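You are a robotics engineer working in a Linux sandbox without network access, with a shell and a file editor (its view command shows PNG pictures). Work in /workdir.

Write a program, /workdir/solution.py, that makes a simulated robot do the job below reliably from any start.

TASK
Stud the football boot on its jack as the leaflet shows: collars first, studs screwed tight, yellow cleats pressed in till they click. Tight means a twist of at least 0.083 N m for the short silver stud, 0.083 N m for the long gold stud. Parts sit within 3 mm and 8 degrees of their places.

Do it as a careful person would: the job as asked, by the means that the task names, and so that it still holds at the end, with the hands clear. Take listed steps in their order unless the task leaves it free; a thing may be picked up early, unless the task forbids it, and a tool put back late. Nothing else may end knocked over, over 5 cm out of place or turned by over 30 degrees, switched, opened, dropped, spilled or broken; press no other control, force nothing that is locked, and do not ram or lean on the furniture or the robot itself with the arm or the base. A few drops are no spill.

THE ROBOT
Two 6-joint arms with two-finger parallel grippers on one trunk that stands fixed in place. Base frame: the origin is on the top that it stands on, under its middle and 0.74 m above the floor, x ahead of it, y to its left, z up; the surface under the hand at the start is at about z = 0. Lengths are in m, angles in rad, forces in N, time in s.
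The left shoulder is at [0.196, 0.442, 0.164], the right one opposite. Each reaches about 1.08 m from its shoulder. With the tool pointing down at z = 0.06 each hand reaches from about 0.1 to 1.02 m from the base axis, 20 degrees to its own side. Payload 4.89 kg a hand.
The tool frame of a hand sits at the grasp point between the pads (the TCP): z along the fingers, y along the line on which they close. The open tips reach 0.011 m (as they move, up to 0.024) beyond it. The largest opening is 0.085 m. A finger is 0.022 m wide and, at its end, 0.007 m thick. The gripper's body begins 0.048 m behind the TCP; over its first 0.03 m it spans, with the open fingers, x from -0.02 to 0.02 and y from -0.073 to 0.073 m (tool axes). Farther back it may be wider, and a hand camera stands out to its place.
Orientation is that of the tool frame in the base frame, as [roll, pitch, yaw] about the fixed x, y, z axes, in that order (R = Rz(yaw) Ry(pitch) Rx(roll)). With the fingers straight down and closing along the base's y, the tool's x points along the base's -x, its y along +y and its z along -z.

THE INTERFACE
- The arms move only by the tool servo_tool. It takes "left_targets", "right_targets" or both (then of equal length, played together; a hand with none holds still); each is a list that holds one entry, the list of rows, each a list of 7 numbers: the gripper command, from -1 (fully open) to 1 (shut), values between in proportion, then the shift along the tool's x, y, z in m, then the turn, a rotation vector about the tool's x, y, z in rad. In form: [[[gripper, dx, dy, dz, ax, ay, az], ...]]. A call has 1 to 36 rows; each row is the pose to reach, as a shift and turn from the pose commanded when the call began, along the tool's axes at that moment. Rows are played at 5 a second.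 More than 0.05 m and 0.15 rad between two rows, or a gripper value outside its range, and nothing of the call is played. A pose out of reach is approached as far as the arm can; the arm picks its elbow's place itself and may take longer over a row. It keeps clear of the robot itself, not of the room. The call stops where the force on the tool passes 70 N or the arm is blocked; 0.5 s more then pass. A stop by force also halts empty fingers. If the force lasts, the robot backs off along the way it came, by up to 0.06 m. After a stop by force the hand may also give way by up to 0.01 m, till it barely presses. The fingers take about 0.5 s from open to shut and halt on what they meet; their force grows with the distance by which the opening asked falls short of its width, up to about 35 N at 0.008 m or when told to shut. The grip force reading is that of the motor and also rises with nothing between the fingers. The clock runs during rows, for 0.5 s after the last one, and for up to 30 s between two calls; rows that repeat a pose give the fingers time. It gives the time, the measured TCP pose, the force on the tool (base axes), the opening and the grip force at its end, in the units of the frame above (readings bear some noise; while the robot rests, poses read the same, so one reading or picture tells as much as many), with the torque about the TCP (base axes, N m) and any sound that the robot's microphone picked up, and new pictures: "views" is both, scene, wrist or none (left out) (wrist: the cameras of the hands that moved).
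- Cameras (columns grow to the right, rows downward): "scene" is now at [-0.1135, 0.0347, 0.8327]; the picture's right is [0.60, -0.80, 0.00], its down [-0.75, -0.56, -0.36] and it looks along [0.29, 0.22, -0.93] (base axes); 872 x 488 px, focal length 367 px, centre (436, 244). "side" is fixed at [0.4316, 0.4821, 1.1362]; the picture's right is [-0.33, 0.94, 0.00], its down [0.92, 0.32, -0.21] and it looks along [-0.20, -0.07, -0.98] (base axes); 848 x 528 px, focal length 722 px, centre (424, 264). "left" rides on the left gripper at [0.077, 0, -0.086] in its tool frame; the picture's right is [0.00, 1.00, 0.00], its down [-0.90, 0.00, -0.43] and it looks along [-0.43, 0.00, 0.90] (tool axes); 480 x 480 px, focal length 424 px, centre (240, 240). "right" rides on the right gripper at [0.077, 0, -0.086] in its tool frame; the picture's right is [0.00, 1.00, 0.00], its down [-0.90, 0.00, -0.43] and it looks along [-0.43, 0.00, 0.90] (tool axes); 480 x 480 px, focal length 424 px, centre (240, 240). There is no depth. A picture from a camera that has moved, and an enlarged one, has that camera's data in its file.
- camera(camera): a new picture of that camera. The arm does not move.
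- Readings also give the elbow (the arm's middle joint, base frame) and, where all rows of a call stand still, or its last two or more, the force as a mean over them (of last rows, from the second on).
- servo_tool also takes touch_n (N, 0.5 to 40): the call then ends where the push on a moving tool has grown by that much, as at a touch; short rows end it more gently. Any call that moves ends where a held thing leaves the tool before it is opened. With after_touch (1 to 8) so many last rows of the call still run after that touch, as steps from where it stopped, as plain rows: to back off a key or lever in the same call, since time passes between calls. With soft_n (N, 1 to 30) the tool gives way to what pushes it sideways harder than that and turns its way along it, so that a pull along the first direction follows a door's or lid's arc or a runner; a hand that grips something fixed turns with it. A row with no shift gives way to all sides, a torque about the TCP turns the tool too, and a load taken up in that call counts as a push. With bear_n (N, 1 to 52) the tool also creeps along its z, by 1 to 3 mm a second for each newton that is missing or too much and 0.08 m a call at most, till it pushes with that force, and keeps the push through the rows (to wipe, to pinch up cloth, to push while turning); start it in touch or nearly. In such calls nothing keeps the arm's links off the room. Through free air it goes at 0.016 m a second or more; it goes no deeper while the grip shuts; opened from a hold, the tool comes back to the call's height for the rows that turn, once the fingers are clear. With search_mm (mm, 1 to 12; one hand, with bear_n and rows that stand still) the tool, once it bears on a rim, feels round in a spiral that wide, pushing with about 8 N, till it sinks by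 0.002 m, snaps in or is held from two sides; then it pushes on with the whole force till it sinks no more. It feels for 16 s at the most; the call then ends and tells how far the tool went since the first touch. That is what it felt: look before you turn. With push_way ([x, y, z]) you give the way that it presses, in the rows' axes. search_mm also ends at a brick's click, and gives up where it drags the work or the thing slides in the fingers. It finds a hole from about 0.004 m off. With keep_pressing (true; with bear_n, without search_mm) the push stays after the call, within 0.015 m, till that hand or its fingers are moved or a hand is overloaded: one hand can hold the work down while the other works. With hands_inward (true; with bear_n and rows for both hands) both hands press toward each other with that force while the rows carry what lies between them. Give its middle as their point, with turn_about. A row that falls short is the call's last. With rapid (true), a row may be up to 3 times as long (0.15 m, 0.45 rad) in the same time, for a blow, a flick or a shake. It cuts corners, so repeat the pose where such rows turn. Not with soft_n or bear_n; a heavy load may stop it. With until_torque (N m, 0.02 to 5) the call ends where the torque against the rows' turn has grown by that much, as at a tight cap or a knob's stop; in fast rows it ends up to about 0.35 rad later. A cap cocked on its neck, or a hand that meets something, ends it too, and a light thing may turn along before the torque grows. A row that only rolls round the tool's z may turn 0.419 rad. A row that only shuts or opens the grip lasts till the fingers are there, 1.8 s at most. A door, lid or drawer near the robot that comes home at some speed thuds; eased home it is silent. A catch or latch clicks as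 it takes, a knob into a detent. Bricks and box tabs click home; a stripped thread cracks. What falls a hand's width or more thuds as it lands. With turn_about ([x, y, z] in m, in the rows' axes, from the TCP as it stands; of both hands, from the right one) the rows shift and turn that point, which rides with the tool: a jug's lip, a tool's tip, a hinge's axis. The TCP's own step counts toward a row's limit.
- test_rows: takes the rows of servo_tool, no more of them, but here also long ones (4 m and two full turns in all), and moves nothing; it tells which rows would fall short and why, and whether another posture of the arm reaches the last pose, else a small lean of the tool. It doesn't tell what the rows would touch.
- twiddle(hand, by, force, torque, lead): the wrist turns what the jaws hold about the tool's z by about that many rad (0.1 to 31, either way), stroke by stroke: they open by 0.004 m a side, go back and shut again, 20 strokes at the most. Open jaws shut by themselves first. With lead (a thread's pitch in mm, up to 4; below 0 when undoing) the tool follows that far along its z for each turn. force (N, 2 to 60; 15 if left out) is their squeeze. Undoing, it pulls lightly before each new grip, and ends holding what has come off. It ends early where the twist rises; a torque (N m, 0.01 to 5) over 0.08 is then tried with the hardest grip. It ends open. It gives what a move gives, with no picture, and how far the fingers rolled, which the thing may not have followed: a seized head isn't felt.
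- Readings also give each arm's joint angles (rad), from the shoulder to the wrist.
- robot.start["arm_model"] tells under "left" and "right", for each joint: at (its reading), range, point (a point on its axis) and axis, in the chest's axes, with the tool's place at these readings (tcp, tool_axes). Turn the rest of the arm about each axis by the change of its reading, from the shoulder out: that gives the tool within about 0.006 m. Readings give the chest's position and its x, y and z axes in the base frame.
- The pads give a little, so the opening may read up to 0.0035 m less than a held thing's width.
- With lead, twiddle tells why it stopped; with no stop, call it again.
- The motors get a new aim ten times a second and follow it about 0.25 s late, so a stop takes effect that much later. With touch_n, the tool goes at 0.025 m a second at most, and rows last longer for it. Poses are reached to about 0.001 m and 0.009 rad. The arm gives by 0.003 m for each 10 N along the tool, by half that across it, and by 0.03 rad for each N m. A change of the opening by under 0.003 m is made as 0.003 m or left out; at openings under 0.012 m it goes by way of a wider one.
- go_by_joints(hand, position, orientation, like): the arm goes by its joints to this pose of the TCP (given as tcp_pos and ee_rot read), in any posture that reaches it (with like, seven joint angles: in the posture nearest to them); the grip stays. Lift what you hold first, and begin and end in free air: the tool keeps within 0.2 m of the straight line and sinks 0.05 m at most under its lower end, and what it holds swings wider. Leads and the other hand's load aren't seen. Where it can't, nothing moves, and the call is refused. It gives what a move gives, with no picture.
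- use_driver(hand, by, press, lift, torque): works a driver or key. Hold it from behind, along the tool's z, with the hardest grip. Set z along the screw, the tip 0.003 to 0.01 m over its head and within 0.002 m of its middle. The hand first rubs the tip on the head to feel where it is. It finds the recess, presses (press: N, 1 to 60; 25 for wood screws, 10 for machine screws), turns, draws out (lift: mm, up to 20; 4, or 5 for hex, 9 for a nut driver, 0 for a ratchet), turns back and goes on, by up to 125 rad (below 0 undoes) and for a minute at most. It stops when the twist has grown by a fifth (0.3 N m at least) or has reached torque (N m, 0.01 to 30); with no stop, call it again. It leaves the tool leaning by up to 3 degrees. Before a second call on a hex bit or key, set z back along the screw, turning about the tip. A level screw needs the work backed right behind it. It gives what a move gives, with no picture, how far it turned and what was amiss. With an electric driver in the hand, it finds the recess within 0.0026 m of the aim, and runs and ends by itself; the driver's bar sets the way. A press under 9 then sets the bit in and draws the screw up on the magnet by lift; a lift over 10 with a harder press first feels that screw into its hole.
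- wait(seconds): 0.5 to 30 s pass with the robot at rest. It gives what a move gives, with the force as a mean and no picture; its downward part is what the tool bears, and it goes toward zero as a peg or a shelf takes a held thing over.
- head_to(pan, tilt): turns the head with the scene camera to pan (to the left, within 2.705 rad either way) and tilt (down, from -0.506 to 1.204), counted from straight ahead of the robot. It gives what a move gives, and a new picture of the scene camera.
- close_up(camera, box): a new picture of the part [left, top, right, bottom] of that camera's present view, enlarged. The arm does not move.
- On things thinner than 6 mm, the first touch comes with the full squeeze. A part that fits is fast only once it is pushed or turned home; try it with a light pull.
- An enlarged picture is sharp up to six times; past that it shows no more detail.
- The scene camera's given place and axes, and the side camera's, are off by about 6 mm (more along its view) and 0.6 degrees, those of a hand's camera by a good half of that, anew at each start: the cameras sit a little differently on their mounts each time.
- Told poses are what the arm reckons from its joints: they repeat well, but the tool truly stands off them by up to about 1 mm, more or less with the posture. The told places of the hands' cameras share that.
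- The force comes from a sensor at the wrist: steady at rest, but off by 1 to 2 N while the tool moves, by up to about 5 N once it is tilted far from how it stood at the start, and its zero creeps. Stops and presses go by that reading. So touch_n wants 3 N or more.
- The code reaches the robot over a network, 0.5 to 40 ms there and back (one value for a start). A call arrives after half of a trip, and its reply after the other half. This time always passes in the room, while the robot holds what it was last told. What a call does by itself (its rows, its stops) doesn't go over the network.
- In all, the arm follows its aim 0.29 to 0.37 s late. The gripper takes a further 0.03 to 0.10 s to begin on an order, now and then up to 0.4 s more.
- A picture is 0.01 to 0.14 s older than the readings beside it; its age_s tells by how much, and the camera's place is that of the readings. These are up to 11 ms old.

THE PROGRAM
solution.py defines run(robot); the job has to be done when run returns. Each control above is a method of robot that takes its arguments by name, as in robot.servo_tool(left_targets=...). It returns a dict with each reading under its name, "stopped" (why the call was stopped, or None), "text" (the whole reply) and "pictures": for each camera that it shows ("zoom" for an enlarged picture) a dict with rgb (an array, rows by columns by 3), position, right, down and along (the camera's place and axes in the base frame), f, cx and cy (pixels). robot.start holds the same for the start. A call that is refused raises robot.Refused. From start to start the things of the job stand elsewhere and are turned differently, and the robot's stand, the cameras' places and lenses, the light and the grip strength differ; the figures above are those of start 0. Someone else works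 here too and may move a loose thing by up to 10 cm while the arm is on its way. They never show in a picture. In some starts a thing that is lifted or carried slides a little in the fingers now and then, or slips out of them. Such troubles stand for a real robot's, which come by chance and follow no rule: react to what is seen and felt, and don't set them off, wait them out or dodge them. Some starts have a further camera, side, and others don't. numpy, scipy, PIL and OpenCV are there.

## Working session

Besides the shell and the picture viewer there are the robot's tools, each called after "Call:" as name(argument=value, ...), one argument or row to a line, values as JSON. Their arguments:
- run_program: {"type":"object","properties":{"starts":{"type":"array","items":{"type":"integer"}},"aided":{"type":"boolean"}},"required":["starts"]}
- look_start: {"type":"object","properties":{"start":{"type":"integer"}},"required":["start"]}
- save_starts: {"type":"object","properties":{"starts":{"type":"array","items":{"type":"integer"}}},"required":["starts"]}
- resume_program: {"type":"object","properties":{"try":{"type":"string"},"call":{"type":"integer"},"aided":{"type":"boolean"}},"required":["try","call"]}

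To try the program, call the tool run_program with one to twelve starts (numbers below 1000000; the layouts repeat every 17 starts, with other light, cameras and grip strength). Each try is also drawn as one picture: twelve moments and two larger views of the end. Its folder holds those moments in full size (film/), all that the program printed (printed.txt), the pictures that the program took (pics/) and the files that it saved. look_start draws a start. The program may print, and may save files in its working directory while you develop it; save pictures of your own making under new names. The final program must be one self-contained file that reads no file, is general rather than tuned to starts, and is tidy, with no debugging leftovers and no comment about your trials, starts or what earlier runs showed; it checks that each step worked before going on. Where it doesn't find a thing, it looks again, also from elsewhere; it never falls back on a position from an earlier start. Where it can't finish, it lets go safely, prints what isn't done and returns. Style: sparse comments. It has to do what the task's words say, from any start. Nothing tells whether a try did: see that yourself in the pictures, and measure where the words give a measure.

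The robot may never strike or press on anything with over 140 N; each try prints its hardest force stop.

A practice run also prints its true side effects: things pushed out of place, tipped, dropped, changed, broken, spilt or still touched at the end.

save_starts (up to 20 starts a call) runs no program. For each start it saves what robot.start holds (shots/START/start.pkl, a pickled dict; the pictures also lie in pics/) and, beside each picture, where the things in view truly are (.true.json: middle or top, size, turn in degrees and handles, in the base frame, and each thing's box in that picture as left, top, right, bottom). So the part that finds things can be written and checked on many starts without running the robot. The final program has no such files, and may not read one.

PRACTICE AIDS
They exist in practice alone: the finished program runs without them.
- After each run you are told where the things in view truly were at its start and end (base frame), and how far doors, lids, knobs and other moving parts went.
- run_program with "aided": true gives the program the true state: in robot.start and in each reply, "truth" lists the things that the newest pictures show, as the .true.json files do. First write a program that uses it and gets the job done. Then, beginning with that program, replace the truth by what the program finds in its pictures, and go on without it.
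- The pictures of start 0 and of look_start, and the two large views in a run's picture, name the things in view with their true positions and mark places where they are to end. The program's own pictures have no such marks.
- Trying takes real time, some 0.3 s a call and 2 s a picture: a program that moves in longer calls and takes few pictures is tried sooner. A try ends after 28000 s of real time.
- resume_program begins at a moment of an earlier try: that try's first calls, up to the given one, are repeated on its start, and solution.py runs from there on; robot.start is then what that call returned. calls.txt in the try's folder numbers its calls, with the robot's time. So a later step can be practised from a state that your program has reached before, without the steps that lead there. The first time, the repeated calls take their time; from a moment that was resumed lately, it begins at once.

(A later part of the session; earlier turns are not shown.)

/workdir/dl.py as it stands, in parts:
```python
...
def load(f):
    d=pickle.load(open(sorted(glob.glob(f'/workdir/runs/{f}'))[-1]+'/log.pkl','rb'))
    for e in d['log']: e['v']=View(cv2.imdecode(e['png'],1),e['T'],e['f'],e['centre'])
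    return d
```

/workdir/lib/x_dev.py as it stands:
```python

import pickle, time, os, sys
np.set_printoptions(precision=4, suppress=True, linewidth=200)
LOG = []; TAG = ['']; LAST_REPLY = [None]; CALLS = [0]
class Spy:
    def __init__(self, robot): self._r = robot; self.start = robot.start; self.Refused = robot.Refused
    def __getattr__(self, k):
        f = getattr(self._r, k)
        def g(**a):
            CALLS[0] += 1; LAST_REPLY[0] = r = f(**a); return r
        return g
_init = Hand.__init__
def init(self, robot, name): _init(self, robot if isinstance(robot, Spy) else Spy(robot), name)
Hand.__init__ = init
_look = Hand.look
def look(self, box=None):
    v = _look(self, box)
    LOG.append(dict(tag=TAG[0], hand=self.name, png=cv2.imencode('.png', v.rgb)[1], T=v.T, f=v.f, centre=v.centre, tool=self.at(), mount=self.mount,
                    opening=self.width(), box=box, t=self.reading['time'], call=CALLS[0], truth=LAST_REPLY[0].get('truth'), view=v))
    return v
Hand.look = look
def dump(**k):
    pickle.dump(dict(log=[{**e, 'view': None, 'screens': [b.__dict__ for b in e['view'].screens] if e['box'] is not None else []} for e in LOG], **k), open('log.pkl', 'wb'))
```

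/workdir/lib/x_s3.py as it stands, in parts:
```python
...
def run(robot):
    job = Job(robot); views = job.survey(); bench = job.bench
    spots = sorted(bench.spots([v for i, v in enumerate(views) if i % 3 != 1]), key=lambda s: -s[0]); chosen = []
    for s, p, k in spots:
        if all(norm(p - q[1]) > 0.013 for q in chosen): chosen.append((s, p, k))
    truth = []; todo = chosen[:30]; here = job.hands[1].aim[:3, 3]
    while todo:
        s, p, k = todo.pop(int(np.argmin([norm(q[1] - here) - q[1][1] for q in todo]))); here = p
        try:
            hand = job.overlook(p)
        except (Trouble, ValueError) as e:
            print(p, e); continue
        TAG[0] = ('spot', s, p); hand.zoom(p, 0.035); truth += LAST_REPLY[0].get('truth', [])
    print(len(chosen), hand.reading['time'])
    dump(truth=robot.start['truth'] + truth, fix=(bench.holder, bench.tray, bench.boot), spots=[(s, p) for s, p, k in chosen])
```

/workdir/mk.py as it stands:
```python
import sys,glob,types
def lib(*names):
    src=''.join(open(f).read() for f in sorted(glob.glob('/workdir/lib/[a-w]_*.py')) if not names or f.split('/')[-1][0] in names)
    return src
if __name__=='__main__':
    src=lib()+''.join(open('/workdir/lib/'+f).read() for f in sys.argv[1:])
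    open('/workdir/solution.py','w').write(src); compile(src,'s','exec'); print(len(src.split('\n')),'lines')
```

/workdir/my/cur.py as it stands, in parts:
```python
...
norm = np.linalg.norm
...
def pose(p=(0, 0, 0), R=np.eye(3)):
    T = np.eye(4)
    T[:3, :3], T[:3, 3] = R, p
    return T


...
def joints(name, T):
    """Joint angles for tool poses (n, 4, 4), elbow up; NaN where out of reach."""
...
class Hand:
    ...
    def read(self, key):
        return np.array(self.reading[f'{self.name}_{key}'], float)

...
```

Call:
run_program(
  starts=[0,1,3,5,9,10,12,14],
)

```text
start 0: the program crashed; ended at 122 s after 105 calls; force stops 0; side effects: none; picture: runs/017_start0/film.png
truly, at the start (base frame, m): red stud collar middle [0.286, 0.404, 0.016], turned -81.0 degrees; red stud collar middle [0.306, 0.453, 0.012], turned -93.0 degrees; red stud collar middle [0.285, 0.49, 0.02], turned -90.0 degrees; red stud collar middle [0.345, 0.39, 0.02], turned -90.0 degrees; red stud collar middle [0.345, 0.44, 0.02], turned -90.0 degrees; red stud collar middle [0.345, 0.49, 0.02], turned -90.0 degrees; short silver stud middle [0.235, 0.091, 0.006], turned 105.0 degrees; short silver stud middle [0.136, -0.002, 0.006], turned -148.0 degrees; short silver stud middle [0.468, -0.047, 0.006], turned 132.0 degrees; short silver stud middle [0.461, 0.07, 0.006], turned -128.0 degrees; long gold stud middle [0.184, -0.067, 0.006], turned 13.0 degrees; long gold stud middle [0.269, 0.183, 0.006], turned -58.0 degrees; yellow cleat middle [0.304, 0.138, 0.004], turned -119.0 degrees; yellow cleat middle [0.418, 0.098, 0.004], turned -178.0 degrees; leaflet middle [0.589, 0.199, 0.133], turned -90.0 degrees
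truly, at the end (base frame, m): red stud collar middle [0.286, 0.404, 0.016], turned -81.0 degrees; red stud collar middle [0.306, 0.453, 0.012], turned -93.0 degrees; red stud collar middle [0.285, 0.49, 0.02], turned -90.0 degrees; red stud collar middle [0.345, 0.39, 0.02], turned -90.0 degrees; red stud collar middle [0.345, 0.44, 0.02], turned -90.0 degrees; red stud collar middle [0.345, 0.49, 0.02], turned -90.0 degrees; short silver stud middle [0.235, 0.091, 0.006], turned 105.0 degrees; short silver stud middle [0.136, -0.002, 0.006], turned -148.0 degrees; short silver stud middle [0.468, -0.047, 0.006], turned 132.0 degrees; short silver stud middle [0.461, 0.07, 0.006], turned -128.0 degrees; long gold stud middle [0.184, -0.067, 0.006], turned 13.0 degrees; long gold stud middle [0.269, 0.183, 0.006], turned -58.0 degrees; yellow cleat middle [0.304, 0.138, 0.004], turned -119.0 degrees; yellow cleat middle [0.418, 0.098, 0.004], turned -178.0 degrees; brass spacer middle [0.33, -0.38, 0.01], turned -90.0 degrees; rubber drum middle [0.415, -0.38, 0.03], turned -90.0 degrees
[ 0.225 -0.28   0.006] the arm fell short
[ 0.245 -0.38   0.006] the arm fell short
[ 0.3262 -0.3738  0.006 ] the arm fell short
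[ 0.3325 -0.39    0.006 ] the arm fell short
[ 0.2975 -0.4825  0.006 ] the arm fell short
[ 0.23   -0.5688  0.006 ] the arm fell short
[ 0.2738 -0.65    0.006 ] no free way
146 121.5
Traceback (most recent call last):
  File "solution.py", line 1118, in run
    dump(truth=robot.start['truth'] + truth, fix=(bench.holder, bench.tray, bench.boot), spots=[(s, p) for s, p, k in chosen])
               ~~~~~~~~~~~^^^^^^^^^
KeyError: 'truth'

start 1: the program crashed; ended at 119 s after 101 calls; force stops 0; side effects: none; picture: runs/017_start1/film.png
truly, at the start (base frame, m): red stud collar middle [0.335, 0.44, 0.02], turned -90.0 degrees; red stud collar middle [0.344, 0.475, 0.012], turned -87.0 degrees; red stud collar middle [0.335, 0.54, 0.02], turned -90.0 degrees; red stud collar middle [0.395, 0.44, 0.02], turned -90.0 degrees; red stud collar middle [0.395, 0.49, 0.02], turned -90.0 degrees; red stud collar middle [0.378, 0.538, 0.012], turned -100.0 degrees; short silver stud middle [0.249, 0.316, 0.006], turned 136.0 degrees; short silver stud middle [0.197, 0.023, 0.006], turned 56.0 degrees; short silver stud middle [0.456, -0.128, 0.006], turned -2.0 degrees; short silver stud middle [0.16, -0.037, 0.006], turned -94.0 degrees; long gold stud middle [0.272, 0.266, 0.006], turned 172.0 degrees; long gold stud middle [0.209, 0.162, 0.006], turned 48.0 degrees; yellow cleat middle [0.498, 0.207, 0.004], turned -109.0 degrees; yellow cleat middle [0.376, 0.135, 0.004], turned 146.0 degrees; leaflet middle [0.635, 0.234, 0.133], turned -90.0 degrees; small brush wheel middle [0.395, -0.205, 0.017], turned -90.0 degrees
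truly, at the end (base frame, m): red stud collar middle [0.335, 0.44, 0.02], turned -90.0 degrees; red stud collar middle [0.344, 0.475, 0.012], turned -87.0 degrees; red stud collar middle [0.335, 0.54, 0.02], turned -90.0 degrees; red stud collar middle [0.395, 0.44, 0.02], turned -90.0 degrees; red stud collar middle [0.395, 0.49, 0.02], turned -90.0 degrees; red stud collar middle [0.378, 0.538, 0.012], turned -100.0 degrees; short silver stud middle [0.249, 0.316, 0.006], turned 136.0 degrees; short silver stud middle [0.197, 0.023, 0.006], turned 56.0 degrees; short silver stud middle [0.456, -0.128, 0.006], turned -2.0 degrees; short silver stud middle [0.16, -0.037, 0.006], turned -94.0 degrees; long gold stud middle [0.272, 0.266, 0.006], turned 172.0 degrees; long gold stud middle [0.209, 0.162, 0.006], turned 48.0 degrees; yellow cleat middle [0.498, 0.207, 0.004], turned -109.0 degrees; brass spacer middle [0.38, -0.33, 0.01], turned -90.0 degrees; steel flange middle [0.295, -0.33, 0.004], turned -90.0 degrees; rubber drum middle [0.465, -0.33, 0.03], turned -90.0 degrees
[ 0.3475 -0.4325  0.006 ] the arm fell short
[ 0.41   -0.4812  0.006 ] no free way
[ 0.3975 -0.4975  0.006 ] no free way
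[ 0.27   -0.5125  0.006 ] the arm fell short
[ 0.2713 -0.535   0.006 ] the arm fell short
[ 0.32  -0.61   0.006] no free way
[ 0.3375 -0.61    0.006 ] no free way
[ 0.3075 -0.635   0.006 ] no free way
[ 0.5788 -0.63    0.006 ] no free way
170 119.4
Traceback (most recent call last):
  File "solution.py", line 1118, in run
    dump(truth=robot.start['truth'] + truth, fix=(bench.holder, bench.tray, bench.boot), spots=[(s, p) for s, p, k in chosen])
               ~~~~~~~~~~~^^^^^^^^^
KeyError: 'truth'

start 3: the program crashed; ended at 114 s after 94 calls; force stops 0; side effects: none; picture: runs/017_start3/film.png
truly, at the start (base frame, m): red stud collar middle [0.285, 0.19, 0.02], turned -90.0 degrees; red stud collar middle [0.284, 0.241, 0.02], turned -86.0 degrees; red stud collar middle [0.285, 0.29, 0.02], turned -90.0 degrees; red stud collar middle [0.328, 0.186, 0.012], turned -87.0 degrees; red stud collar middle [0.326, 0.234, 0.012], turned -81.0 degrees; red stud collar middle [0.342, 0.277, 0.016], turned -83.0 degrees; short silver stud middle [0.534, -0.278, 0.006], turned -20.0 degrees; short silver stud middle [0.188, -0.171, 0.006], turned -130.0 degrees; short silver stud middle [0.23, 0.014, 0.006], turned -121.0 degrees; long gold stud middle [0.347, -0.381, 0.006], turned 13.0 degrees; long gold stud middle [0.273, -0.044, 0.006], turned -86.0 degrees; yellow cleat middle [0.25, -0.135, 0.004], turned -47.0 degrees; yellow cleat middle [0.436, -0.045, 0.004], turned -164.0 degrees; leaflet middle [0.588, 0.019, 0.133], turned -88.0 degrees
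truly, at the end (base frame, m): red stud collar middle [0.285, 0.19, 0.02], turned -90.0 degrees; red stud collar middle [0.284, 0.241, 0.02], turned -86.0 degrees; red stud collar middle [0.285, 0.29, 0.02], turned -90.0 degrees; red stud collar middle [0.328, 0.186, 0.012], turned -87.0 degrees; red stud collar middle [0.326, 0.234, 0.012], turned -81.0 degrees; red stud collar middle [0.342, 0.277, 0.016], turned -83.0 degrees; short silver stud middle [0.102, -0.193, 0.006], turned -121.0 degrees; short silver stud middle [0.534, -0.278, 0.006], turned -20.0 degrees; short silver stud middle [0.188, -0.171, 0.006], turned -130.0 degrees; short silver stud middle [0.23, 0.014, 0.006], turned -121.0 degrees; long gold stud middle [0.347, -0.381, 0.006], turned 13.0 degrees; long gold stud middle [0.273, -0.044, 0.006], turned -86.0 degrees; yellow cleat middle [0.25, -0.135, 0.004], turned -47.0 degrees; yellow cleat middle [0.436, -0.045, 0.004], turned -164.0 degrees; small brush wheel middle [0.345, -0.455, 0.017], turned -90.0 degrees; leaflet middle [0.588, 0.019, 0.133], turned -88.0 degrees
[ 0.5537 -0.5587  0.006 ] no free way
[ 0.5275 -0.5875  0.006 ] no free way
[ 0.5312 -0.6025  0.006 ] no free way
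[ 0.535  -0.6162  0.006 ] no free way
[ 0.5525 -0.65    0.006 ] no free way
[ 0.415  -0.6037  0.006 ] no free way
[ 0.3288 -0.5738  0.006 ] no free way
[ 0.3313 -0.5925  0.006 ] no free way
[ 0.225  -0.4812  0.006 ] no free way
[ 0.2488 -0.5813  0.006 ] no free way
170 113.7
Traceback (most recent call last):
  File "solution.py", line 1118, in run
    dump(truth=robot.start['truth'] + truth, fix=(bench.holder, bench.tray, bench.boot), spots=[(s, p) for s, p, k in chosen])
               ~~~~~~~~~~~^^^^^^^^^
KeyError: 'truth'

start 5: the program crashed; ended at 111 s after 99 calls; force stops 1, the hardest at 87 N; side effects: none; picture: runs/017_start5/film.png
truly, at the start (base frame, m): red stud collar middle [0.299, 0.492, 0.016], turned -88.0 degrees; red stud collar middle [0.306, 0.536, 0.012], turned -99.0 degrees; red stud collar middle [0.281, 0.576, 0.016], turned -84.0 degrees; red stud collar middle [0.345, 0.49, 0.02], turned -90.0 degrees; red stud collar middle [0.345, 0.54, 0.02], turned -90.0 degrees; red stud collar middle [0.345, 0.59, 0.02], turned -90.0 degrees; short silver stud middle [0.233, 0.265, 0.006], turned -7.0 degrees; short silver stud middle [0.464, -0.033, 0.006], turned -120.0 degrees; short silver stud middle [0.51, 0.062, 0.006], turned -178.0 degrees; short silver stud middle [0.443, 0.187, 0.006], turned -139.0 degrees; long gold stud middle [0.113, 0.045, 0.006], turned -173.0 degrees; long gold stud middle [0.409, 0.235, 0.006], turned -12.0 degrees; yellow cleat middle [0.397, 0.186, 0.004], turned 17.0 degrees; yellow cleat middle [0.455, 0.299, 0.004], turned 95.0 degrees; small brush wheel middle [0.345, -0.155, 0.017], turned -90.0 degrees
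truly, at the end (base frame, m): red stud collar middle [0.299, 0.492, 0.016], turned -88.0 degrees; red stud collar middle [0.306, 0.536, 0.012], turned -99.0 degrees; red stud collar middle [0.281, 0.576, 0.016], turned -84.0 degrees; red stud collar middle [0.345, 0.49, 0.02], turned -90.0 degrees; red stud collar middle [0.345, 0.54, 0.02], turned -90.0 degrees; red stud collar middle [0.345, 0.59, 0.02], turned -90.0 degrees; short silver stud middle [0.233, 0.265, 0.006], turned -7.0 degrees; short silver stud middle [0.464, -0.033, 0.006], turned -120.0 degrees; short silver stud middle [0.51, 0.062, 0.006], turned -178.0 degrees; short silver stud middle [0.443, 0.187, 0.006], turned -139.0 degrees; long gold stud middle [0.113, 0.045, 0.006], turned -173.0 degrees; long gold stud middle [0.409, 0.235, 0.006], turned -12.0 degrees; yellow cleat middle [0.397, 0.186, 0.004], turned 17.0 degrees; yellow cleat middle [0.455, 0.299, 0.004], turned 95.0 degrees; worn sanding sleeve middle [0.415, -0.56, 0.03], turned -90.0 degrees; red sanding sleeve middle [0.275, -0.57, 0.03], turned -90.0 degrees
[ 0.21   -0.4675  0.006 ] the arm fell short
[ 0.23  -0.48   0.006] the arm fell short
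[ 0.28  -0.555  0.006] stopped in row 4 (left hand): the force on the tool passed its limit at 87 N (the readings are from after the stop); the commanded pose is now the measured one
[ 0.2713 -0.6112  0.006 ] no free way
[ 0.3063 -0.65    0.006 ] no free way
[ 0.3638 -0.65    0.006 ] no free way
[ 0.3925 -0.65    0.006 ] no free way
160 110.7
Traceback (most recent call last):
  File "solution.py", line 1118, in run
    dump(truth=robot.start['truth'] + truth, fix=(bench.holder, bench.tray, bench.boot), spots=[(s, p) for s, p, k in chosen])
               ~~~~~~~~~~~^^^^^^^^^
KeyError: 'truth'

start 9: the program crashed; ended at 110 s after 96 calls; force stops 0; side effects: none; picture: runs/017_start9/film.png
truly, at the start (base frame, m): red stud collar middle [0.355, 0.395, 0.012], turned -85.0 degrees; red stud collar middle [0.335, 0.44, 0.02], turned -90.0 degrees; red stud collar middle [0.353, 0.48, 0.012], turned -86.0 degrees; red stud collar middle [0.395, 0.39, 0.02], turned -90.0 degrees; red stud collar middle [0.399, 0.453, 0.016], turned -90.0 degrees; red stud collar middle [0.395, 0.49, 0.02], turned -90.0 degrees; short silver stud middle [0.34, 0.17, 0.006], turned 163.0 degrees; short silver stud middle [0.205, -0.118, 0.006], turned 141.0 degrees; short silver stud middle [0.57, -0.094, 0.006], turned 176.0 degrees; short silver stud middle [0.209, -0.005, 0.006], turned 76.0 degrees; long gold stud middle [0.507, -0.156, 0.006], turned 1.0 degrees; long gold stud middle [0.466, 0.098, 0.006], turned -119.0 degrees; yellow cleat middle [0.512, -0.106, 0.004], turned -35.0 degrees; yellow cleat middle [0.503, -0.055, 0.004], turned 25.0 degrees; leaflet middle [0.621, 0.192, 0.133], turned -94.0 degrees; small brush wheel middle [0.395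, -0.255, 0.017], turned -90.0 degrees
truly, at the end (base frame, m): red stud collar middle [0.355, 0.395, 0.012], turned -85.0 degrees; red stud collar middle [0.335, 0.44, 0.02], turned -90.0 degrees; red stud collar middle [0.353, 0.48, 0.012], turned -86.0 degrees; red stud collar middle [0.395, 0.39, 0.02], turned -90.0 degrees; red stud collar middle [0.399, 0.453, 0.016], turned -90.0 degrees; red stud collar middle [0.395, 0.49, 0.02], turned -90.0 degrees; short silver stud middle [0.34, 0.17, 0.006], turned 163.0 degrees; short silver stud middle [0.205, -0.118, 0.006], turned 141.0 degrees; short silver stud middle [0.57, -0.094, 0.006], turned 176.0 degrees; short silver stud middle [0.209, -0.005, 0.006], turned 76.0 degrees; long gold stud middle [0.507, -0.156, 0.006], turned 1.0 degrees; long gold stud middle [0.466, 0.098, 0.006], turned -119.0 degrees; yellow cleat middle [0.512, -0.106, 0.004], turned -35.0 degrees; yellow cleat middle [0.503, -0.055, 0.004], turned 25.0 degrees; steel flange middle [0.275, -0.28, 0.004], turned -90.0 degrees; small brush wheel middle [0.395, -0.255, 0.017], turned -90.0 degrees
[ 0.2087 -0.1213  0.006 ] the arm fell short
[ 0.2775 -0.28    0.006 ] the arm fell short
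[ 0.2962 -0.38    0.006 ] the arm fell short
[ 0.2675 -0.4712  0.006 ] no free way
[ 0.3487 -0.4825  0.006 ] no free way
[ 0.3963 -0.5213  0.006 ] no free way
[ 0.2825 -0.57    0.006 ] no free way
[ 0.2625 -0.5688  0.006 ] no free way
[ 0.2788 -0.5825  0.006 ] no free way
[ 0.3275 -0.65    0.006 ] no free way
174 110.1
Traceback (most recent call last):
  File "solution.py", line 1118, in run
    dump(truth=robot.start['truth'] + truth, fix=(bench.holder, bench.tray, bench.boot), spots=[(s, p) for s, p, k in chosen])
               ~~~~~~~~~~~^^^^^^^^^
KeyError: 'truth'

start 10: the program crashed; ended at 116 s after 103 calls; force stops 0; side effects: none; picture: runs/017_start10/film.png
truly, at the start (base frame, m): red stud collar middle [0.335, 0.49, 0.02], turned -90.0 degrees; red stud collar middle [0.349, 0.541, 0.016], turned -88.0 degrees; red stud collar middle [0.352, 0.585, 0.012], turned -91.0 degrees; red stud collar middle [0.397, 0.503, 0.016], turned -85.0 degrees; red stud collar middle [0.395, 0.538, 0.02], turned -88.0 degrees; red stud collar middle [0.393, 0.576, 0.016], turned -94.0 degrees; short silver stud middle [0.273, 0.409, 0.006], turned 66.0 degrees; short silver stud middle [0.632, 0.055, 0.006], turned -31.0 degrees; short silver stud middle [0.469, -0.064, 0.006], turned -113.0 degrees; short silver stud middle [0.282, 0.258, 0.006], turned -120.0 degrees; long gold stud middle [0.386, -0.072, 0.006], turned -139.0 degrees; long gold stud middle [0.597, 0.003, 0.006], turned -36.0 degrees; yellow cleat middle [0.578, 0.1, 0.004], turned 150.0 degrees; yellow cleat middle [0.455, 0.035, 0.019], turned -90.0 degrees; small brush wheel middle [0.395, -0.155, 0.017], turned -90.0 degrees; steel flange middle [0.275, -0.18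, 0.004], turned -90.0 degrees
truly, at the end (base frame, m): red stud collar middle [0.335, 0.49, 0.02], turned -90.0 degrees; red stud collar middle [0.349, 0.541, 0.016], turned -88.0 degrees; red stud collar middle [0.352, 0.585, 0.012], turned -91.0 degrees; red stud collar middle [0.397, 0.503, 0.016], turned -85.0 degrees; red stud collar middle [0.395, 0.538, 0.02], turned -88.0 degrees; red stud collar middle [0.393, 0.576, 0.016], turned -94.0 degrees; short silver stud middle [0.273, 0.409, 0.006], turned 66.0 degrees; short silver stud middle [0.632, 0.055, 0.006], turned -31.0 degrees; short silver stud middle [0.469, -0.064, 0.006], turned -113.0 degrees; short silver stud middle [0.282, 0.258, 0.006], turned -120.0 degrees; long gold stud middle [0.386, -0.072, 0.006], turned -139.0 degrees; long gold stud middle [0.597, 0.003, 0.006], turned -36.0 degrees; yellow cleat middle [0.578, 0.1, 0.004], turned 150.0 degrees; yellow cleat middle [0.455, 0.035, 0.019], turned -90.0 degrees; red sanding sleeve middle [0.325, -0.57, 0.03], turned -90.0 degrees; brass spacer middle [0.38, -0.28, 0.01], turned -90.0 degrees
[ 0.3462 -0.3812  0.006 ] the arm fell short
[ 0.2812 -0.4663  0.006 ] the arm fell short
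[ 0.3525 -0.65    0.006 ] no free way
[ 0.3825 -0.65    0.006 ] no free way
[ 0.41  -0.65   0.006] no free way
[ 0.445 -0.65   0.006] no free way
156 116.1
Traceback (most recent call last):
  File "solution.py", line 1118, in run
    dump(truth=robot.start['truth'] + truth, fix=(bench.holder, bench.tray, bench.boot), spots=[(s, p) for s, p, k in chosen])
               ~~~~~~~~~~~^^^^^^^^^
KeyError: 'truth'

start 12: the program crashed; ended at 111 s after 95 calls; force stops 0; side effects: none; picture: runs/017_start12/film.png
truly, at the start (base frame, m): red stud collar middle [0.235, 0.34, 0.02], turned -90.0 degrees; red stud collar middle [0.234, 0.391, 0.02], turned -89.0 degrees; red stud collar middle [0.235, 0.44, 0.02], turned -90.0 degrees; red stud collar middle [0.295, 0.34, 0.02], turned -90.0 degrees; red stud collar middle [0.276, 0.391, 0.012], turned -87.0 degrees; red stud collar middle [0.295, 0.44, 0.02], turned -90.0 degrees; short silver stud middle [0.394, 0.182, 0.006], turned -113.0 degrees; short silver stud middle [0.043, -0.095, 0.006], turned -16.0 degrees; short silver stud middle [0.443, -0.17, 0.006], turned 12.0 degrees; short silver stud middle [0.09, -0.201, 0.006], turned 67.0 degrees; long gold stud middle [0.519, -0.093, 0.006], turned -85.0 degrees; long gold stud middle [0.377, 0.095, 0.006], turned -173.0 degrees; yellow cleat middle [0.451, -0.122, 0.004], turned 131.0 degrees; yellow cleat middle [0.374, 0.037, 0.004], turned 29.0 degrees; leaflet middle [0.531, 0.152, 0.133], turned -89.0 degrees
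truly, at the end (base frame, m): red stud collar middle [0.235, 0.34, 0.02], turned -90.0 degrees; red stud collar middle [0.234, 0.391, 0.02], turned -89.0 degrees; red stud collar middle [0.235, 0.44, 0.02], turned -90.0 degrees; red stud collar middle [0.295, 0.34, 0.02], turned -90.0 degrees; red stud collar middle [0.276, 0.391, 0.012], turned -87.0 degrees; red stud collar middle [0.295, 0.44, 0.02], turned -90.0 degrees; short silver stud middle [0.394, 0.182, 0.006], turned -113.0 degrees; short silver stud middle [0.043, -0.095, 0.006], turned -16.0 degrees; short silver stud middle [0.443, -0.17, 0.006], turned 12.0 degrees; short silver stud middle [0.09, -0.201, 0.006], turned 67.0 degrees; long gold stud middle [0.377, 0.095, 0.006], turned -173.0 degrees; yellow cleat middle [0.451, -0.122, 0.004], turned 131.0 degrees; yellow cleat middle [0.374, 0.037, 0.004], turned 29.0 degrees; small brush wheel middle [0.295, -0.305, 0.017], turned -90.0 degrees; steel flange middle [0.175, -0.33, 0.004], turned -90.0 degrees; brass spacer middle [0.28, -0.43, 0.01], turned -90.0 degrees
[ 0.0413 -0.0938  0.006 ] no free way
[ 0.0887 -0.2037  0.006 ] the arm fell short
[ 0.1725 -0.33    0.006 ] the arm fell short
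[ 0.1937 -0.43    0.006 ] no free way
[ 0.2788 -0.4212  0.006 ] no free way
[ 0.285  -0.4387  0.006 ] no free way
[ 0.2463 -0.53    0.006 ] no free way
[ 0.1725 -0.5188  0.006 ] no free way
[ 0.29   -0.5725  0.006 ] no free way
[ 0.1675 -0.6125  0.006 ] no free way
[ 0.1587 -0.6225  0.006 ] no free way
147 111.0
Traceback (most recent call last):
  File "solution.py", line 1118, in run
    dump(truth=robot.start['truth'] + truth, fix=(bench.holder, bench.tray, bench.boot), spots=[(s, p) for s, p, k in chosen])
               ~~~~~~~~~~~^^^^^^^^^
KeyError: 'truth'

start 14: the program crashed; ended at 108 s after 95 calls; force stops 0; side effects: none; picture: runs/017_start14/film.png
truly, at the start (base frame, m): red stud collar middle [0.235, 0.34, 0.02], turned -90.0 degrees; red stud collar middle [0.249, 0.376, 0.012], turned -86.0 degrees; red stud collar middle [0.251, 0.42, 0.012], turned -89.0 degrees; red stud collar middle [0.295, 0.34, 0.02], turned -90.0 degrees; red stud collar middle [0.295, 0.39, 0.02], turned -90.0 degrees; red stud collar middle [0.295, 0.44, 0.02], turned -90.0 degrees; short silver stud middle [0.246, 0.04, 0.006], turned -75.0 degrees; short silver stud middle [0.086, -0.193, 0.006], turned -148.0 degrees; short silver stud middle [0.568, -0.108, 0.006], turned 180.0 degrees; short silver stud middle [0.142, 0.034, 0.006], turned -162.0 degrees; long gold stud middle [0.203, 0.169, 0.006], turned -93.0 degrees; long gold stud middle [0.351, 0.042, 0.006], turned 159.0 degrees; yellow cleat middle [0.371, 0.14, 0.004], turned -165.0 degrees; yellow cleat middle [0.407, 0.013, 0.004], turned -179.0 degrees; leaflet middle [0.543, 0.151, 0.133], turned -89.0 degrees
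truly, at the end (base frame, m): red stud collar middle [0.235, 0.34, 0.02], turned -90.0 degrees; red stud collar middle [0.249, 0.376, 0.012], turned -86.0 degrees; red stud collar middle [0.251, 0.42, 0.012], turned -89.0 degrees; red stud collar middle [0.295, 0.34, 0.02], turned -90.0 degrees; red stud collar middle [0.295, 0.39, 0.02], turned -90.0 degrees; red stud collar middle [0.295, 0.44, 0.02], turned -90.0 degrees; short silver stud middle [0.246, 0.04, 0.006], turned -75.0 degrees; short silver stud middle [0.086, -0.193, 0.006], turned -148.0 degrees; short silver stud middle [0.568, -0.108, 0.006], turned 180.0 degrees; short silver stud middle [0.142, 0.034, 0.006], turned -162.0 degrees; long gold stud middle [0.203, 0.169, 0.006], turned -93.0 degrees; long gold stud middle [0.351, 0.042, 0.006], turned 159.0 degrees; yellow cleat middle [0.371, 0.14, 0.004], turned -165.0 degrees; yellow cleat middle [0.407, 0.013, 0.004], turned -179.0 degrees; steel flange middle [0.175, -0.33, 0.004], turned -90.0 degrees; small brush wheel middle [0.295, -0.305, 0.017], turned -90.0 degrees
[ 0.1725 -0.33    0.006 ] the arm fell short
[ 0.1963 -0.43    0.006 ] no free way
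[ 0.2837 -0.4325  0.006 ] no free way
[ 0.3663 -0.4475  0.006 ] no free way
[ 0.385  -0.4338  0.006 ] no free way
[ 0.57   -0.1075  0.006 ] the arm fell short
[ 0.1663 -0.5213  0.006 ] no free way
[ 0.285  -0.5788  0.006 ] no free way
[ 0.3075 -0.585   0.006 ] no free way
[ 0.295 -0.65   0.006] no free way
[ 0.1587 -0.6187  0.006 ] no free way
148 108.3
Traceback (most recent call last):
  File "solution.py", line 1118, in run
    dump(truth=robot.start['truth'] + truth, fix=(bench.holder, bench.tray, bench.boot), spots=[(s, p) for s, p, k in chosen])
               ~~~~~~~~~~~^^^^^^^^^
KeyError: 'truth'
```

```bash
cd /workdir && ls runs/017_start5 runs/017_start5/film | head -30; tail -n 12 runs/017_start5/calls.txt | cut -c1-400; echo; tail -n 14 runs/017_start0/calls.txt | cut -c1-400; tail -n 8 runs/017_start14/calls.txt | cut -c1-400
```

```text
runs/017_start5:
calls.txt
film
film.png
pics
printed.txt
solution.py

runs/017_start5/film:
00_0s.png
01_12s.png
02_18s.png
03_32s.png
04_38s.png
05_50s.png
06_57s.png
07_81s.png
08_87s.png
09_99s.png
10_105s.png
11_111s.png
88 99.2 s close_up
89 99.3 s close_up
90 101.8 s servo_tool
91 101.8 s close_up
92 103.8 s servo_tool
93 103.8 s close_up
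94 103.9 s close_up
95 105.0 s servo_tool
96 106.9 s servo_tool
97 109.1 s servo_tool
98 109.1 s close_up
99 110.7 s servo_tool

92 104.1 s close_up
93 106.7 s servo_tool
94 106.8 s close_up
95 109.3 s servo_tool
96 110.3 s servo_tool
97 111.4 s servo_tool
98 112.4 s servo_tool
99 116.7 s servo_tool
100 116.7 s close_up
101 118.4 s servo_tool
102 118.4 s close_up
103 118.6 s close_up
104 121.5 s servo_tool
105 121.5 s close_up
88 100.1 s servo_tool
89 100.1 s close_up
90 102.7 s servo_tool
91 102.7 s close_up
92 105.2 s servo_tool
93 105.2 s close_up
94 106.4 s servo_tool
95 108.3 s servo_tool
```

View /workdir/runs/017_start5/film.png

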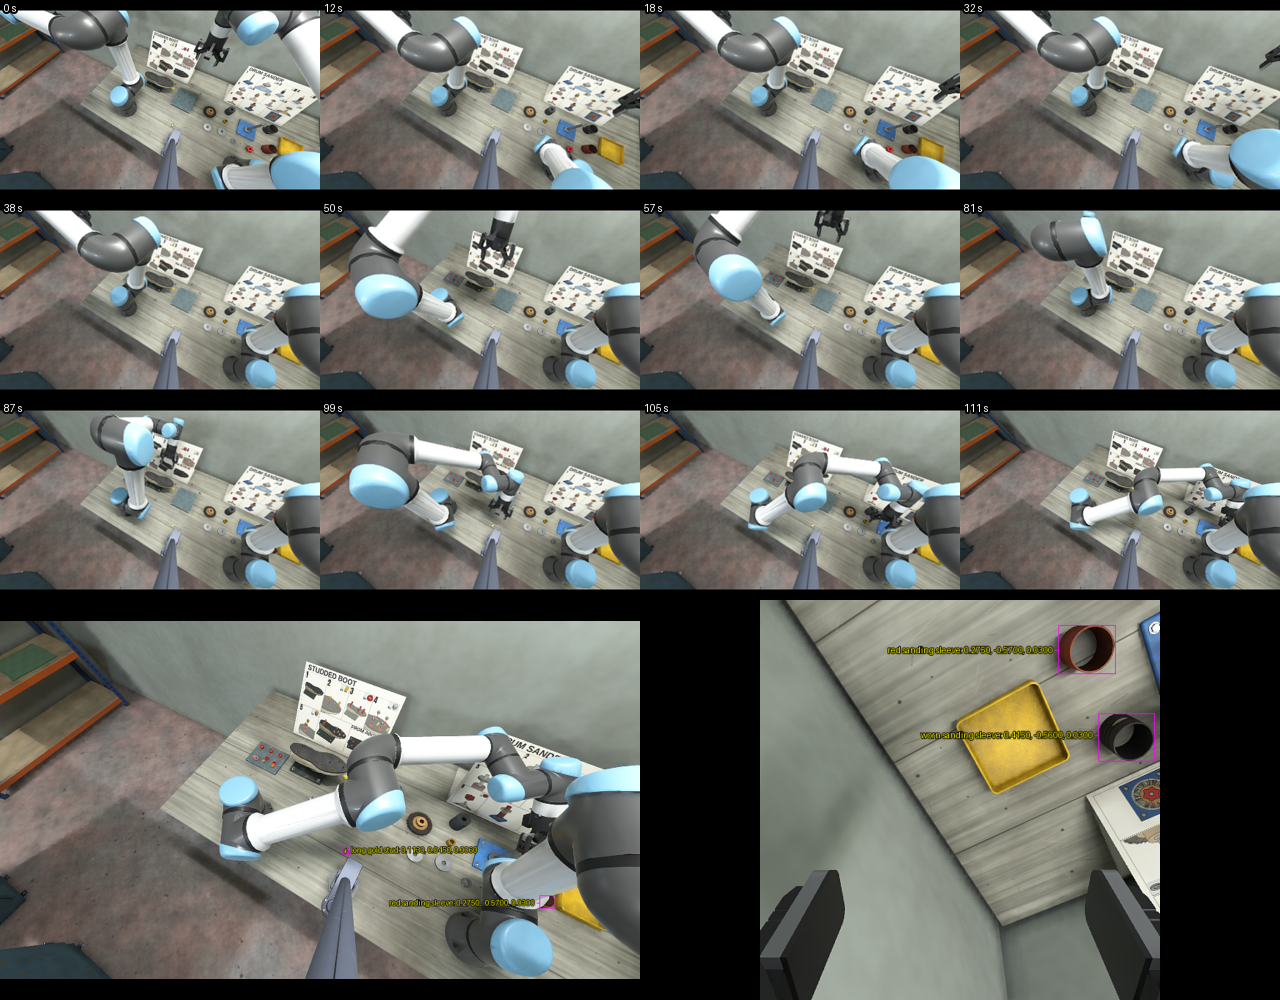

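```bash
cd /workdir && python3 - <<'EOF'
s=open('lib/x_dev.py').read()
s=s.replace('''            CALLS[0] += 1; LAST_REPLY[0] = r = f(**a); return r''','''            CALLS[0] += 1; LAST_REPLY[0] = r = f(**a)
            TRACE.append(dict(n=CALLS[0], name=k, args=a, reply={q: v for q, v in r.items() if q not in ('pictures', 'truth')}, tag=TAG[0])); return r''')
s=s.replace("CALLS = [0]","CALLS = [0]; TRACE = []")
s=s.replace("for e in LOG], **k)","for e in LOG], trace=TRACE, **k)")
s+='''_play = Hand.play
def play(self, poses, openings=None, **o):
    start = self.aim; n = len(TRACE)
    r = _play(self, poses, openings, **o)
    TRACE[n].update(start=start, poses=poses, result=r, hand=self.name)
    return r
Hand.play = play
'''
open('lib/x_dev.py','w').write(s)
s=open('lib/x_s3.py').read()
s=s.replace("robot.start['truth'] + truth","robot.start.get('truth', []) + truth").replace("if all(norm(p - q[1]) > 0.013 for q in chosen)","if all(norm(p - q[1]) > 0.013 for q in chosen) and p[1] > -0.5").replace("chosen[:30]","chosen[:26]")
open('lib/x_s3.py','w').write(s)
EOF
python3 mk.py x_dev.py x_s3.py
```

```text
1127 lines
```

Call:
run_program(
  starts=[0,9,12,14],
  aided=true,
)

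```text
start 0: the program ran to its end; ended at 108 s after 97 calls; force stops 0; side effects: none; picture: runs/018_start0/film.png
truly, at the start (base frame, m): red stud collar middle [0.286, 0.404, 0.016], turned -81.0 degrees; red stud collar middle [0.306, 0.453, 0.012], turned -93.0 degrees; red stud collar middle [0.285, 0.49, 0.02], turned -90.0 degrees; red stud collar middle [0.345, 0.39, 0.02], turned -90.0 degrees; red stud collar middle [0.345, 0.44, 0.02], turned -90.0 degrees; red stud collar middle [0.345, 0.49, 0.02], turned -90.0 degrees; short silver stud middle [0.235, 0.091, 0.006], turned 105.0 degrees; short silver stud middle [0.136, -0.002, 0.006], turned -148.0 degrees; short silver stud middle [0.468, -0.047, 0.006], turned 132.0 degrees; short silver stud middle [0.461, 0.07, 0.006], turned -128.0 degrees; long gold stud middle [0.184, -0.067, 0.006], turned 13.0 degrees; long gold stud middle [0.269, 0.183, 0.006], turned -58.0 degrees; yellow cleat middle [0.304, 0.138, 0.004], turned -119.0 degrees; yellow cleat middle [0.418, 0.098, 0.004], turned -178.0 degrees; leaflet middle [0.589, 0.199, 0.133], turned -90.0 degrees
truly, at the end (base frame, m): red stud collar middle [0.286, 0.404, 0.016], turned -81.0 degrees; red stud collar middle [0.306, 0.453, 0.012], turned -93.0 degrees; red stud collar middle [0.285, 0.49, 0.02], turned -90.0 degrees; red stud collar middle [0.345, 0.39, 0.02], turned -90.0 degrees; red stud collar middle [0.345, 0.44, 0.02], turned -90.0 degrees; red stud collar middle [0.345, 0.49, 0.02], turned -90.0 degrees; short silver stud middle [0.235, 0.091, 0.006], turned 105.0 degrees; short silver stud middle [0.136, -0.002, 0.006], turned -148.0 degrees; short silver stud middle [0.468, -0.047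, 0.006], turned 132.0 degrees; short silver stud middle [0.461, 0.07, 0.006], turned -128.0 degrees; long gold stud middle [0.184, -0.067, 0.006], turned 13.0 degrees; long gold stud middle [0.269, 0.183, 0.006], turned -58.0 degrees; yellow cleat middle [0.304, 0.138, 0.004], turned -119.0 degrees; yellow cleat middle [0.418, 0.098, 0.004], turned -178.0 degrees; steel flange middle [0.225, -0.28, 0.004], turned -90.0 degrees; small brush wheel middle [0.345, -0.255, 0.017], turned -90.0 degrees
[ 0.2225 -0.28    0.006 ] the arm fell short
[ 0.245 -0.38   0.006] the arm fell short
[ 0.4025 -0.3975  0.006 ] no free way
[ 0.3925 -0.4837  0.006 ] no free way
[ 0.2962 -0.4825  0.006 ] no free way
[ 0.215 -0.47   0.006] no free way
117 107.5

start 9: the program ran to its end; ended at 121 s after 103 calls; force stops 0; side effects: none; picture: runs/018_start9/film.png
truly, at the start (base frame, m): red stud collar middle [0.355, 0.395, 0.012], turned -85.0 degrees; red stud collar middle [0.335, 0.44, 0.02], turned -90.0 degrees; red stud collar middle [0.353, 0.48, 0.012], turned -86.0 degrees; red stud collar middle [0.395, 0.39, 0.02], turned -90.0 degrees; red stud collar middle [0.399, 0.453, 0.016], turned -90.0 degrees; red stud collar middle [0.395, 0.49, 0.02], turned -90.0 degrees; short silver stud middle [0.34, 0.17, 0.006], turned 163.0 degrees; short silver stud middle [0.205, -0.118, 0.006], turned 141.0 degrees; short silver stud middle [0.57, -0.094, 0.006], turned 176.0 degrees; short silver stud middle [0.209, -0.005, 0.006], turned 76.0 degrees; long gold stud middle [0.507, -0.156, 0.006], turned 1.0 degrees; long gold stud middle [0.466, 0.098, 0.006], turned -119.0 degrees; yellow cleat middle [0.512, -0.106, 0.004], turned -35.0 degrees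; yellow cleat middle [0.503, -0.055, 0.004], turned 25.0 degrees; leaflet middle [0.621, 0.192, 0.133], turned -94.0 degrees; small brush wheel middle [0.395, -0.255, 0.017], turned -90.0 degrees
truly, at the end (base frame, m): red stud collar middle [0.355, 0.395, 0.012], turned -85.0 degrees; red stud collar middle [0.335, 0.44, 0.02], turned -90.0 degrees; red stud collar middle [0.353, 0.48, 0.012], turned -86.0 degrees; red stud collar middle [0.395, 0.39, 0.02], turned -90.0 degrees; red stud collar middle [0.399, 0.453, 0.016], turned -90.0 degrees; red stud collar middle [0.395, 0.49, 0.02], turned -90.0 degrees; short silver stud middle [0.34, 0.17, 0.006], turned 163.0 degrees; short silver stud middle [0.205, -0.118, 0.006], turned 141.0 degrees; short silver stud middle [0.57, -0.094, 0.006], turned 176.0 degrees; short silver stud middle [0.209, -0.005, 0.006], turned 76.0 degrees; long gold stud middle [0.507, -0.156, 0.006], turned 1.0 degrees; long gold stud middle [0.466, 0.098, 0.006], turned -119.0 degrees; yellow cleat middle [0.512, -0.106, 0.004], turned -35.0 degrees; yellow cleat middle [0.503, -0.055, 0.004], turned 25.0 degrees; brass spacer middle [0.38, -0.38, 0.01], turned -90.0 degrees; rubber drum middle [0.465, -0.38, 0.03], turned -90.0 degrees
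[ 0.2087 -0.1213  0.006 ] the arm fell short
[ 0.2775 -0.2812  0.006 ] no free way
144 120.8

start 12: the program ran to its end; ended at 109 s after 96 calls; force stops 0; side effects: none; picture: runs/018_start12/film.png
truly, at the start (base frame, m): red stud collar middle [0.235, 0.34, 0.02], turned -90.0 degrees; red stud collar middle [0.234, 0.391, 0.02], turned -89.0 degrees; red stud collar middle [0.235, 0.44, 0.02], turned -90.0 degrees; red stud collar middle [0.295, 0.34, 0.02], turned -90.0 degrees; red stud collar middle [0.276, 0.391, 0.012], turned -87.0 degrees; red stud collar middle [0.295, 0.44, 0.02], turned -90.0 degrees; short silver stud middle [0.394, 0.182, 0.006], turned -113.0 degrees; short silver stud middle [0.043, -0.095, 0.006], turned -16.0 degrees; short silver stud middle [0.443, -0.17, 0.006], turned 12.0 degrees; short silver stud middle [0.09, -0.201, 0.006], turned 67.0 degrees; long gold stud middle [0.519, -0.093, 0.006], turned -85.0 degrees; long gold stud middle [0.377, 0.095, 0.006], turned -173.0 degrees; yellow cleat middle [0.451, -0.122, 0.004], turned 131.0 degrees; yellow cleat middle [0.374, 0.037, 0.004], turned 29.0 degrees; leaflet middle [0.531, 0.152, 0.133], turned -89.0 degrees
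truly, at the end (base frame, m): red stud collar middle [0.235, 0.34, 0.02], turned -90.0 degrees; red stud collar middle [0.234, 0.391, 0.02], turned -89.0 degrees; red stud collar middle [0.235, 0.44, 0.02], turned -90.0 degrees; red stud collar middle [0.295, 0.34, 0.02], turned -90.0 degrees; red stud collar middle [0.276, 0.391, 0.012], turned -87.0 degrees; red stud collar middle [0.295, 0.44, 0.02], turned -90.0 degrees; short silver stud middle [0.394, 0.182, 0.006], turned -113.0 degrees; short silver stud middle [0.043, -0.095, 0.006], turned -16.0 degrees; short silver stud middle [0.443, -0.17, 0.006], turned 12.0 degrees; short silver stud middle [0.09, -0.201, 0.006], turned 67.0 degrees; long gold stud middle [0.377, 0.095, 0.006], turned -173.0 degrees; yellow cleat middle [0.451, -0.122, 0.004], turned 131.0 degrees; yellow cleat middle [0.374, 0.037, 0.004], turned 29.0 degrees; small brush wheel middle [0.295, -0.305, 0.017], turned -90.0 degrees; steel flange middle [0.175, -0.33, 0.004], turned -90.0 degrees; brass spacer middle [0.28, -0.43, 0.01], turned -90.0 degrees
[ 0.0413 -0.0938  0.006 ] no free way
[ 0.0875 -0.21    0.006 ] the arm fell short
[ 0.1737 -0.33    0.006 ] the arm fell short
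[ 0.1925 -0.4313  0.006 ] no free way
[ 0.2837 -0.4325  0.006 ] no free way
[ 0.3913 -0.4338  0.006 ] no free way
112 109.2

start 14: the program ran to its end; ended at 107 s after 95 calls; force stops 0; side effects: none; picture: runs/018_start14/film.png
truly, at the start (base frame, m): red stud collar middle [0.235, 0.34, 0.02], turned -90.0 degrees; red stud collar middle [0.249, 0.376, 0.012], turned -86.0 degrees; red stud collar middle [0.251, 0.42, 0.012], turned -89.0 degrees; red stud collar middle [0.295, 0.34, 0.02], turned -90.0 degrees; red stud collar middle [0.295, 0.39, 0.02], turned -90.0 degrees; red stud collar middle [0.295, 0.44, 0.02], turned -90.0 degrees; short silver stud middle [0.246, 0.04, 0.006], turned -75.0 degrees; short silver stud middle [0.086, -0.193, 0.006], turned -148.0 degrees; short silver stud middle [0.568, -0.108, 0.006], turned 180.0 degrees; short silver stud middle [0.142, 0.034, 0.006], turned -162.0 degrees; long gold stud middle [0.203, 0.169, 0.006], turned -93.0 degrees; long gold stud middle [0.351, 0.042, 0.006], turned 159.0 degrees; yellow cleat middle [0.371, 0.14, 0.004], turned -165.0 degrees; yellow cleat middle [0.407, 0.013, 0.004], turned -179.0 degrees; leaflet middle [0.543, 0.151, 0.133], turned -89.0 degrees
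truly, at the end (base frame, m): red stud collar middle [0.235, 0.34, 0.02], turned -90.0 degrees; red stud collar middle [0.249, 0.376, 0.012], turned -86.0 degrees; red stud collar middle [0.251, 0.42, 0.012], turned -89.0 degrees; red stud collar middle [0.295, 0.34, 0.02], turned -90.0 degrees; red stud collar middle [0.295, 0.39, 0.02], turned -90.0 degrees; red stud collar middle [0.295, 0.44, 0.02], turned -90.0 degrees; short silver stud middle [0.246, 0.04, 0.006], turned -75.0 degrees; short silver stud middle [0.086, -0.193, 0.006], turned -148.0 degrees; short silver stud middle [0.568, -0.108, 0.006], turned 180.0 degrees; short silver stud middle [0.142, 0.034, 0.006], turned -162.0 degrees; long gold stud middle [0.203, 0.169, 0.006], turned -93.0 degrees; long gold stud middle [0.351, 0.042, 0.006], turned 159.0 degrees; yellow cleat middle [0.371, 0.14, 0.004], turned -165.0 degrees; yellow cleat middle [0.407, 0.013, 0.004], turned -179.0 degrees; steel flange middle [0.175, -0.33, 0.004], turned -90.0 degrees; small brush wheel middle [0.295, -0.305, 0.017], turned -90.0 degrees
[ 0.1725 -0.33    0.006 ] the arm fell short
[ 0.1925 -0.4313  0.006 ] no free way
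[ 0.2788 -0.4212  0.006 ] no free way
[ 0.2837 -0.44    0.006 ] no free way
[ 0.385  -0.4338  0.006 ] no free way
[ 0.3725 -0.4475  0.006 ] no free way
[ 0.5688 -0.1075  0.006 ] the arm fell short
109 106.8
```

```bash
cd /workdir && cat > tr.py <<'EOF'
from dl import *
import sys
def brief(t):
    r=t['reply']; return ' | '.join(l for l in r['text'].split('\n') if not l.startswith(('left_','right_','time','chest','head')))[:500]
if __name__=='__main__':
  for s in (0,9,12,14):
    d=load(f'018_start{s}')
    for t in d['trace']:
        if t.get('result'):
            h=t['hand']; q=np.array(t['reply'][h+'_joint angles']); T=t['poses'][-1]
            print(s,t['n'],h,len(t['poses']),brief(t)); print('   from',t['start'][:3,3],joints(h,[t['start']])[0].round(2),'\n   to',T[:3,3],joints(h,[T])[0].round(2),'\n   at',t['reply'][h+'_tcp_pos'],q.round(2), joints(h,[pose(t['reply'][h+'_tcp_pos'],Rotation.from_euler('xyz',t['reply'][h+'_ee_rot']).as_matrix())])[0].round(2))
EOF
python3 tr.py
```

```text
0 96 left 8 left hand out of reach, approached as far as the arm can: row 5 (row 5: the arm would meet the other arm; short by 0.03 m and 0.0 rad) | left joints allow a turn about the tool's z of: [2.443, 0.0]
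   from [ 0.2146 -0.0884  0.1555] [0.98 0.37 1.58 1.52 1.49 0.18] 
   to [ 0.2446 -0.3021  0.1555] [1.1  0.93 0.65 1.16 1.44 0.28] 
   at [0.2455, -0.2213, 0.1676] [1.05 0.68 0.   1.05 1.32 1.46 0.24] [1.05 0.68 1.05 1.32 1.46 0.24]
0 97 left 12 left hand out of reach, approached as far as the arm can: row 1 (row 1: the arm would meet the other arm; short by 0.03 m and 0.122 rad) | left joints allow a turn about the tool's z of: [2.443, 0.0]
   from [ 0.2455 -0.2213  0.1676] [1.05 0.68 1.05 1.32 1.46 0.24] 
   to [ 0.2763 -0.38    0.1555] [1.04 1.02 0.53 1.31 1.2  0.99] 
   at [0.2456, -0.2211, 0.1677] [1.05 0.68 0.   1.05 1.32 1.46 0.24] [1.05 0.68 1.06 1.32 1.46 0.24]
9 93 left 4 left hand out of reach, approached as far as the arm can: row 3 (row 3: the arm would meet the other arm; short by 0.031 m and 0.0 rad) | left joints allow a turn about the tool's z of: [2.618, -3.316]
   from [ 0.2099 -0.0394  0.1574] [ 1.08  0.27  1.71  1.59  1.77 -0.45] 
   to [ 0.2087 -0.1526  0.1555] [ 1.16  0.52  1.35  1.47  1.74 -0.38] 
   at [0.2108, -0.1222, 0.158] [ 1.14  0.45  0.    1.46  1.51  1.75 -0.41] [ 1.14  0.45  1.46  1.51  1.75 -0.41]
12 95 left 9 left hand out of reach, approached as far as the arm can: row 5 (row 5: the arm would meet the other arm; short by 0.039 m and 0.087 rad) | left joints allow a turn about the tool's z of: [2.094, 0.0]
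   from [ 0.44   -0.2013  0.1555] [ 0.92  0.86  0.79  1.3   1.83 -0.6 ] 
   to [ 0.1096 -0.2321  0.1555] [1.22 0.63 1.19 1.41 1.39 0.4 ] 
   at [0.2729, -0.2353, 0.1518] [ 1.07  0.74  0.    0.99  1.35  1.61 -0.09] [ 1.07  0.74  0.99  1.36  1.61 -0.09]
12 96 left 11 left hand out of reach, approached as far as the arm can: row 1 (row 1: the arm would meet the other arm; short by 0.012 m and 0.122 rad) | left joints allow a turn about the tool's z of: [2.094, 0.0]
   from [ 0.2729 -0.2353  0.1518] [ 1.07  0.74  0.99  1.36  1.61 -0.09] 
   to [ 0.2051 -0.33    0.1555] [1.08 0.77 0.99 1.54 1.19 1.04] 
   at [0.2732, -0.2352, 0.1515] [ 1.07  0.74  0.    0.99  1.35  1.61 -0.09] [ 1.07  0.74  0.99  1.35  1.61 -0.09]
14 94 left 6 left hand out of reach, approached as far as the arm can: row 2 (row 2: the arm would meet the other arm; short by 0.031 m and 0.0 rad) | left joints allow a turn about the tool's z of: [2.967, -0.175]
   from [ 0.1226 -0.1887  0.1555] [1.09 0.39 1.61 1.78 1.19 1.05] 
   to [ 0.2038 -0.33    0.1555] [1.08 0.77 0.99 1.54 1.19 1.04] 
   at [0.1436, -0.2242, 0.1604] [1.09 0.47 0.   1.47 1.73 1.19 1.05] [1.09 0.47 1.47 1.73 1.19 1.05]
14 95 left 11 left hand out of reach, approached as far as the arm can: row 1 (row 1: the arm would meet the other arm; short by 0.041 m and 0.035 rad) | left joints allow a turn about the tool's z of: [2.967, -0.175]
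   from [ 0.1436 -0.2242  0.1604] [1.09 0.47 1.47 1.73 1.19 1.05] 
   to [ 0.513  -0.1075  0.2917] [0.64 0.53 1.01 1.43 1.49 0.63] 
   at [0.1436, -0.2243, 0.1603] [1.09 0.47 0.   1.47 1.73 1.19 1.05] [1.09 0.47 1.47 1.73 1.19 1.05]
```

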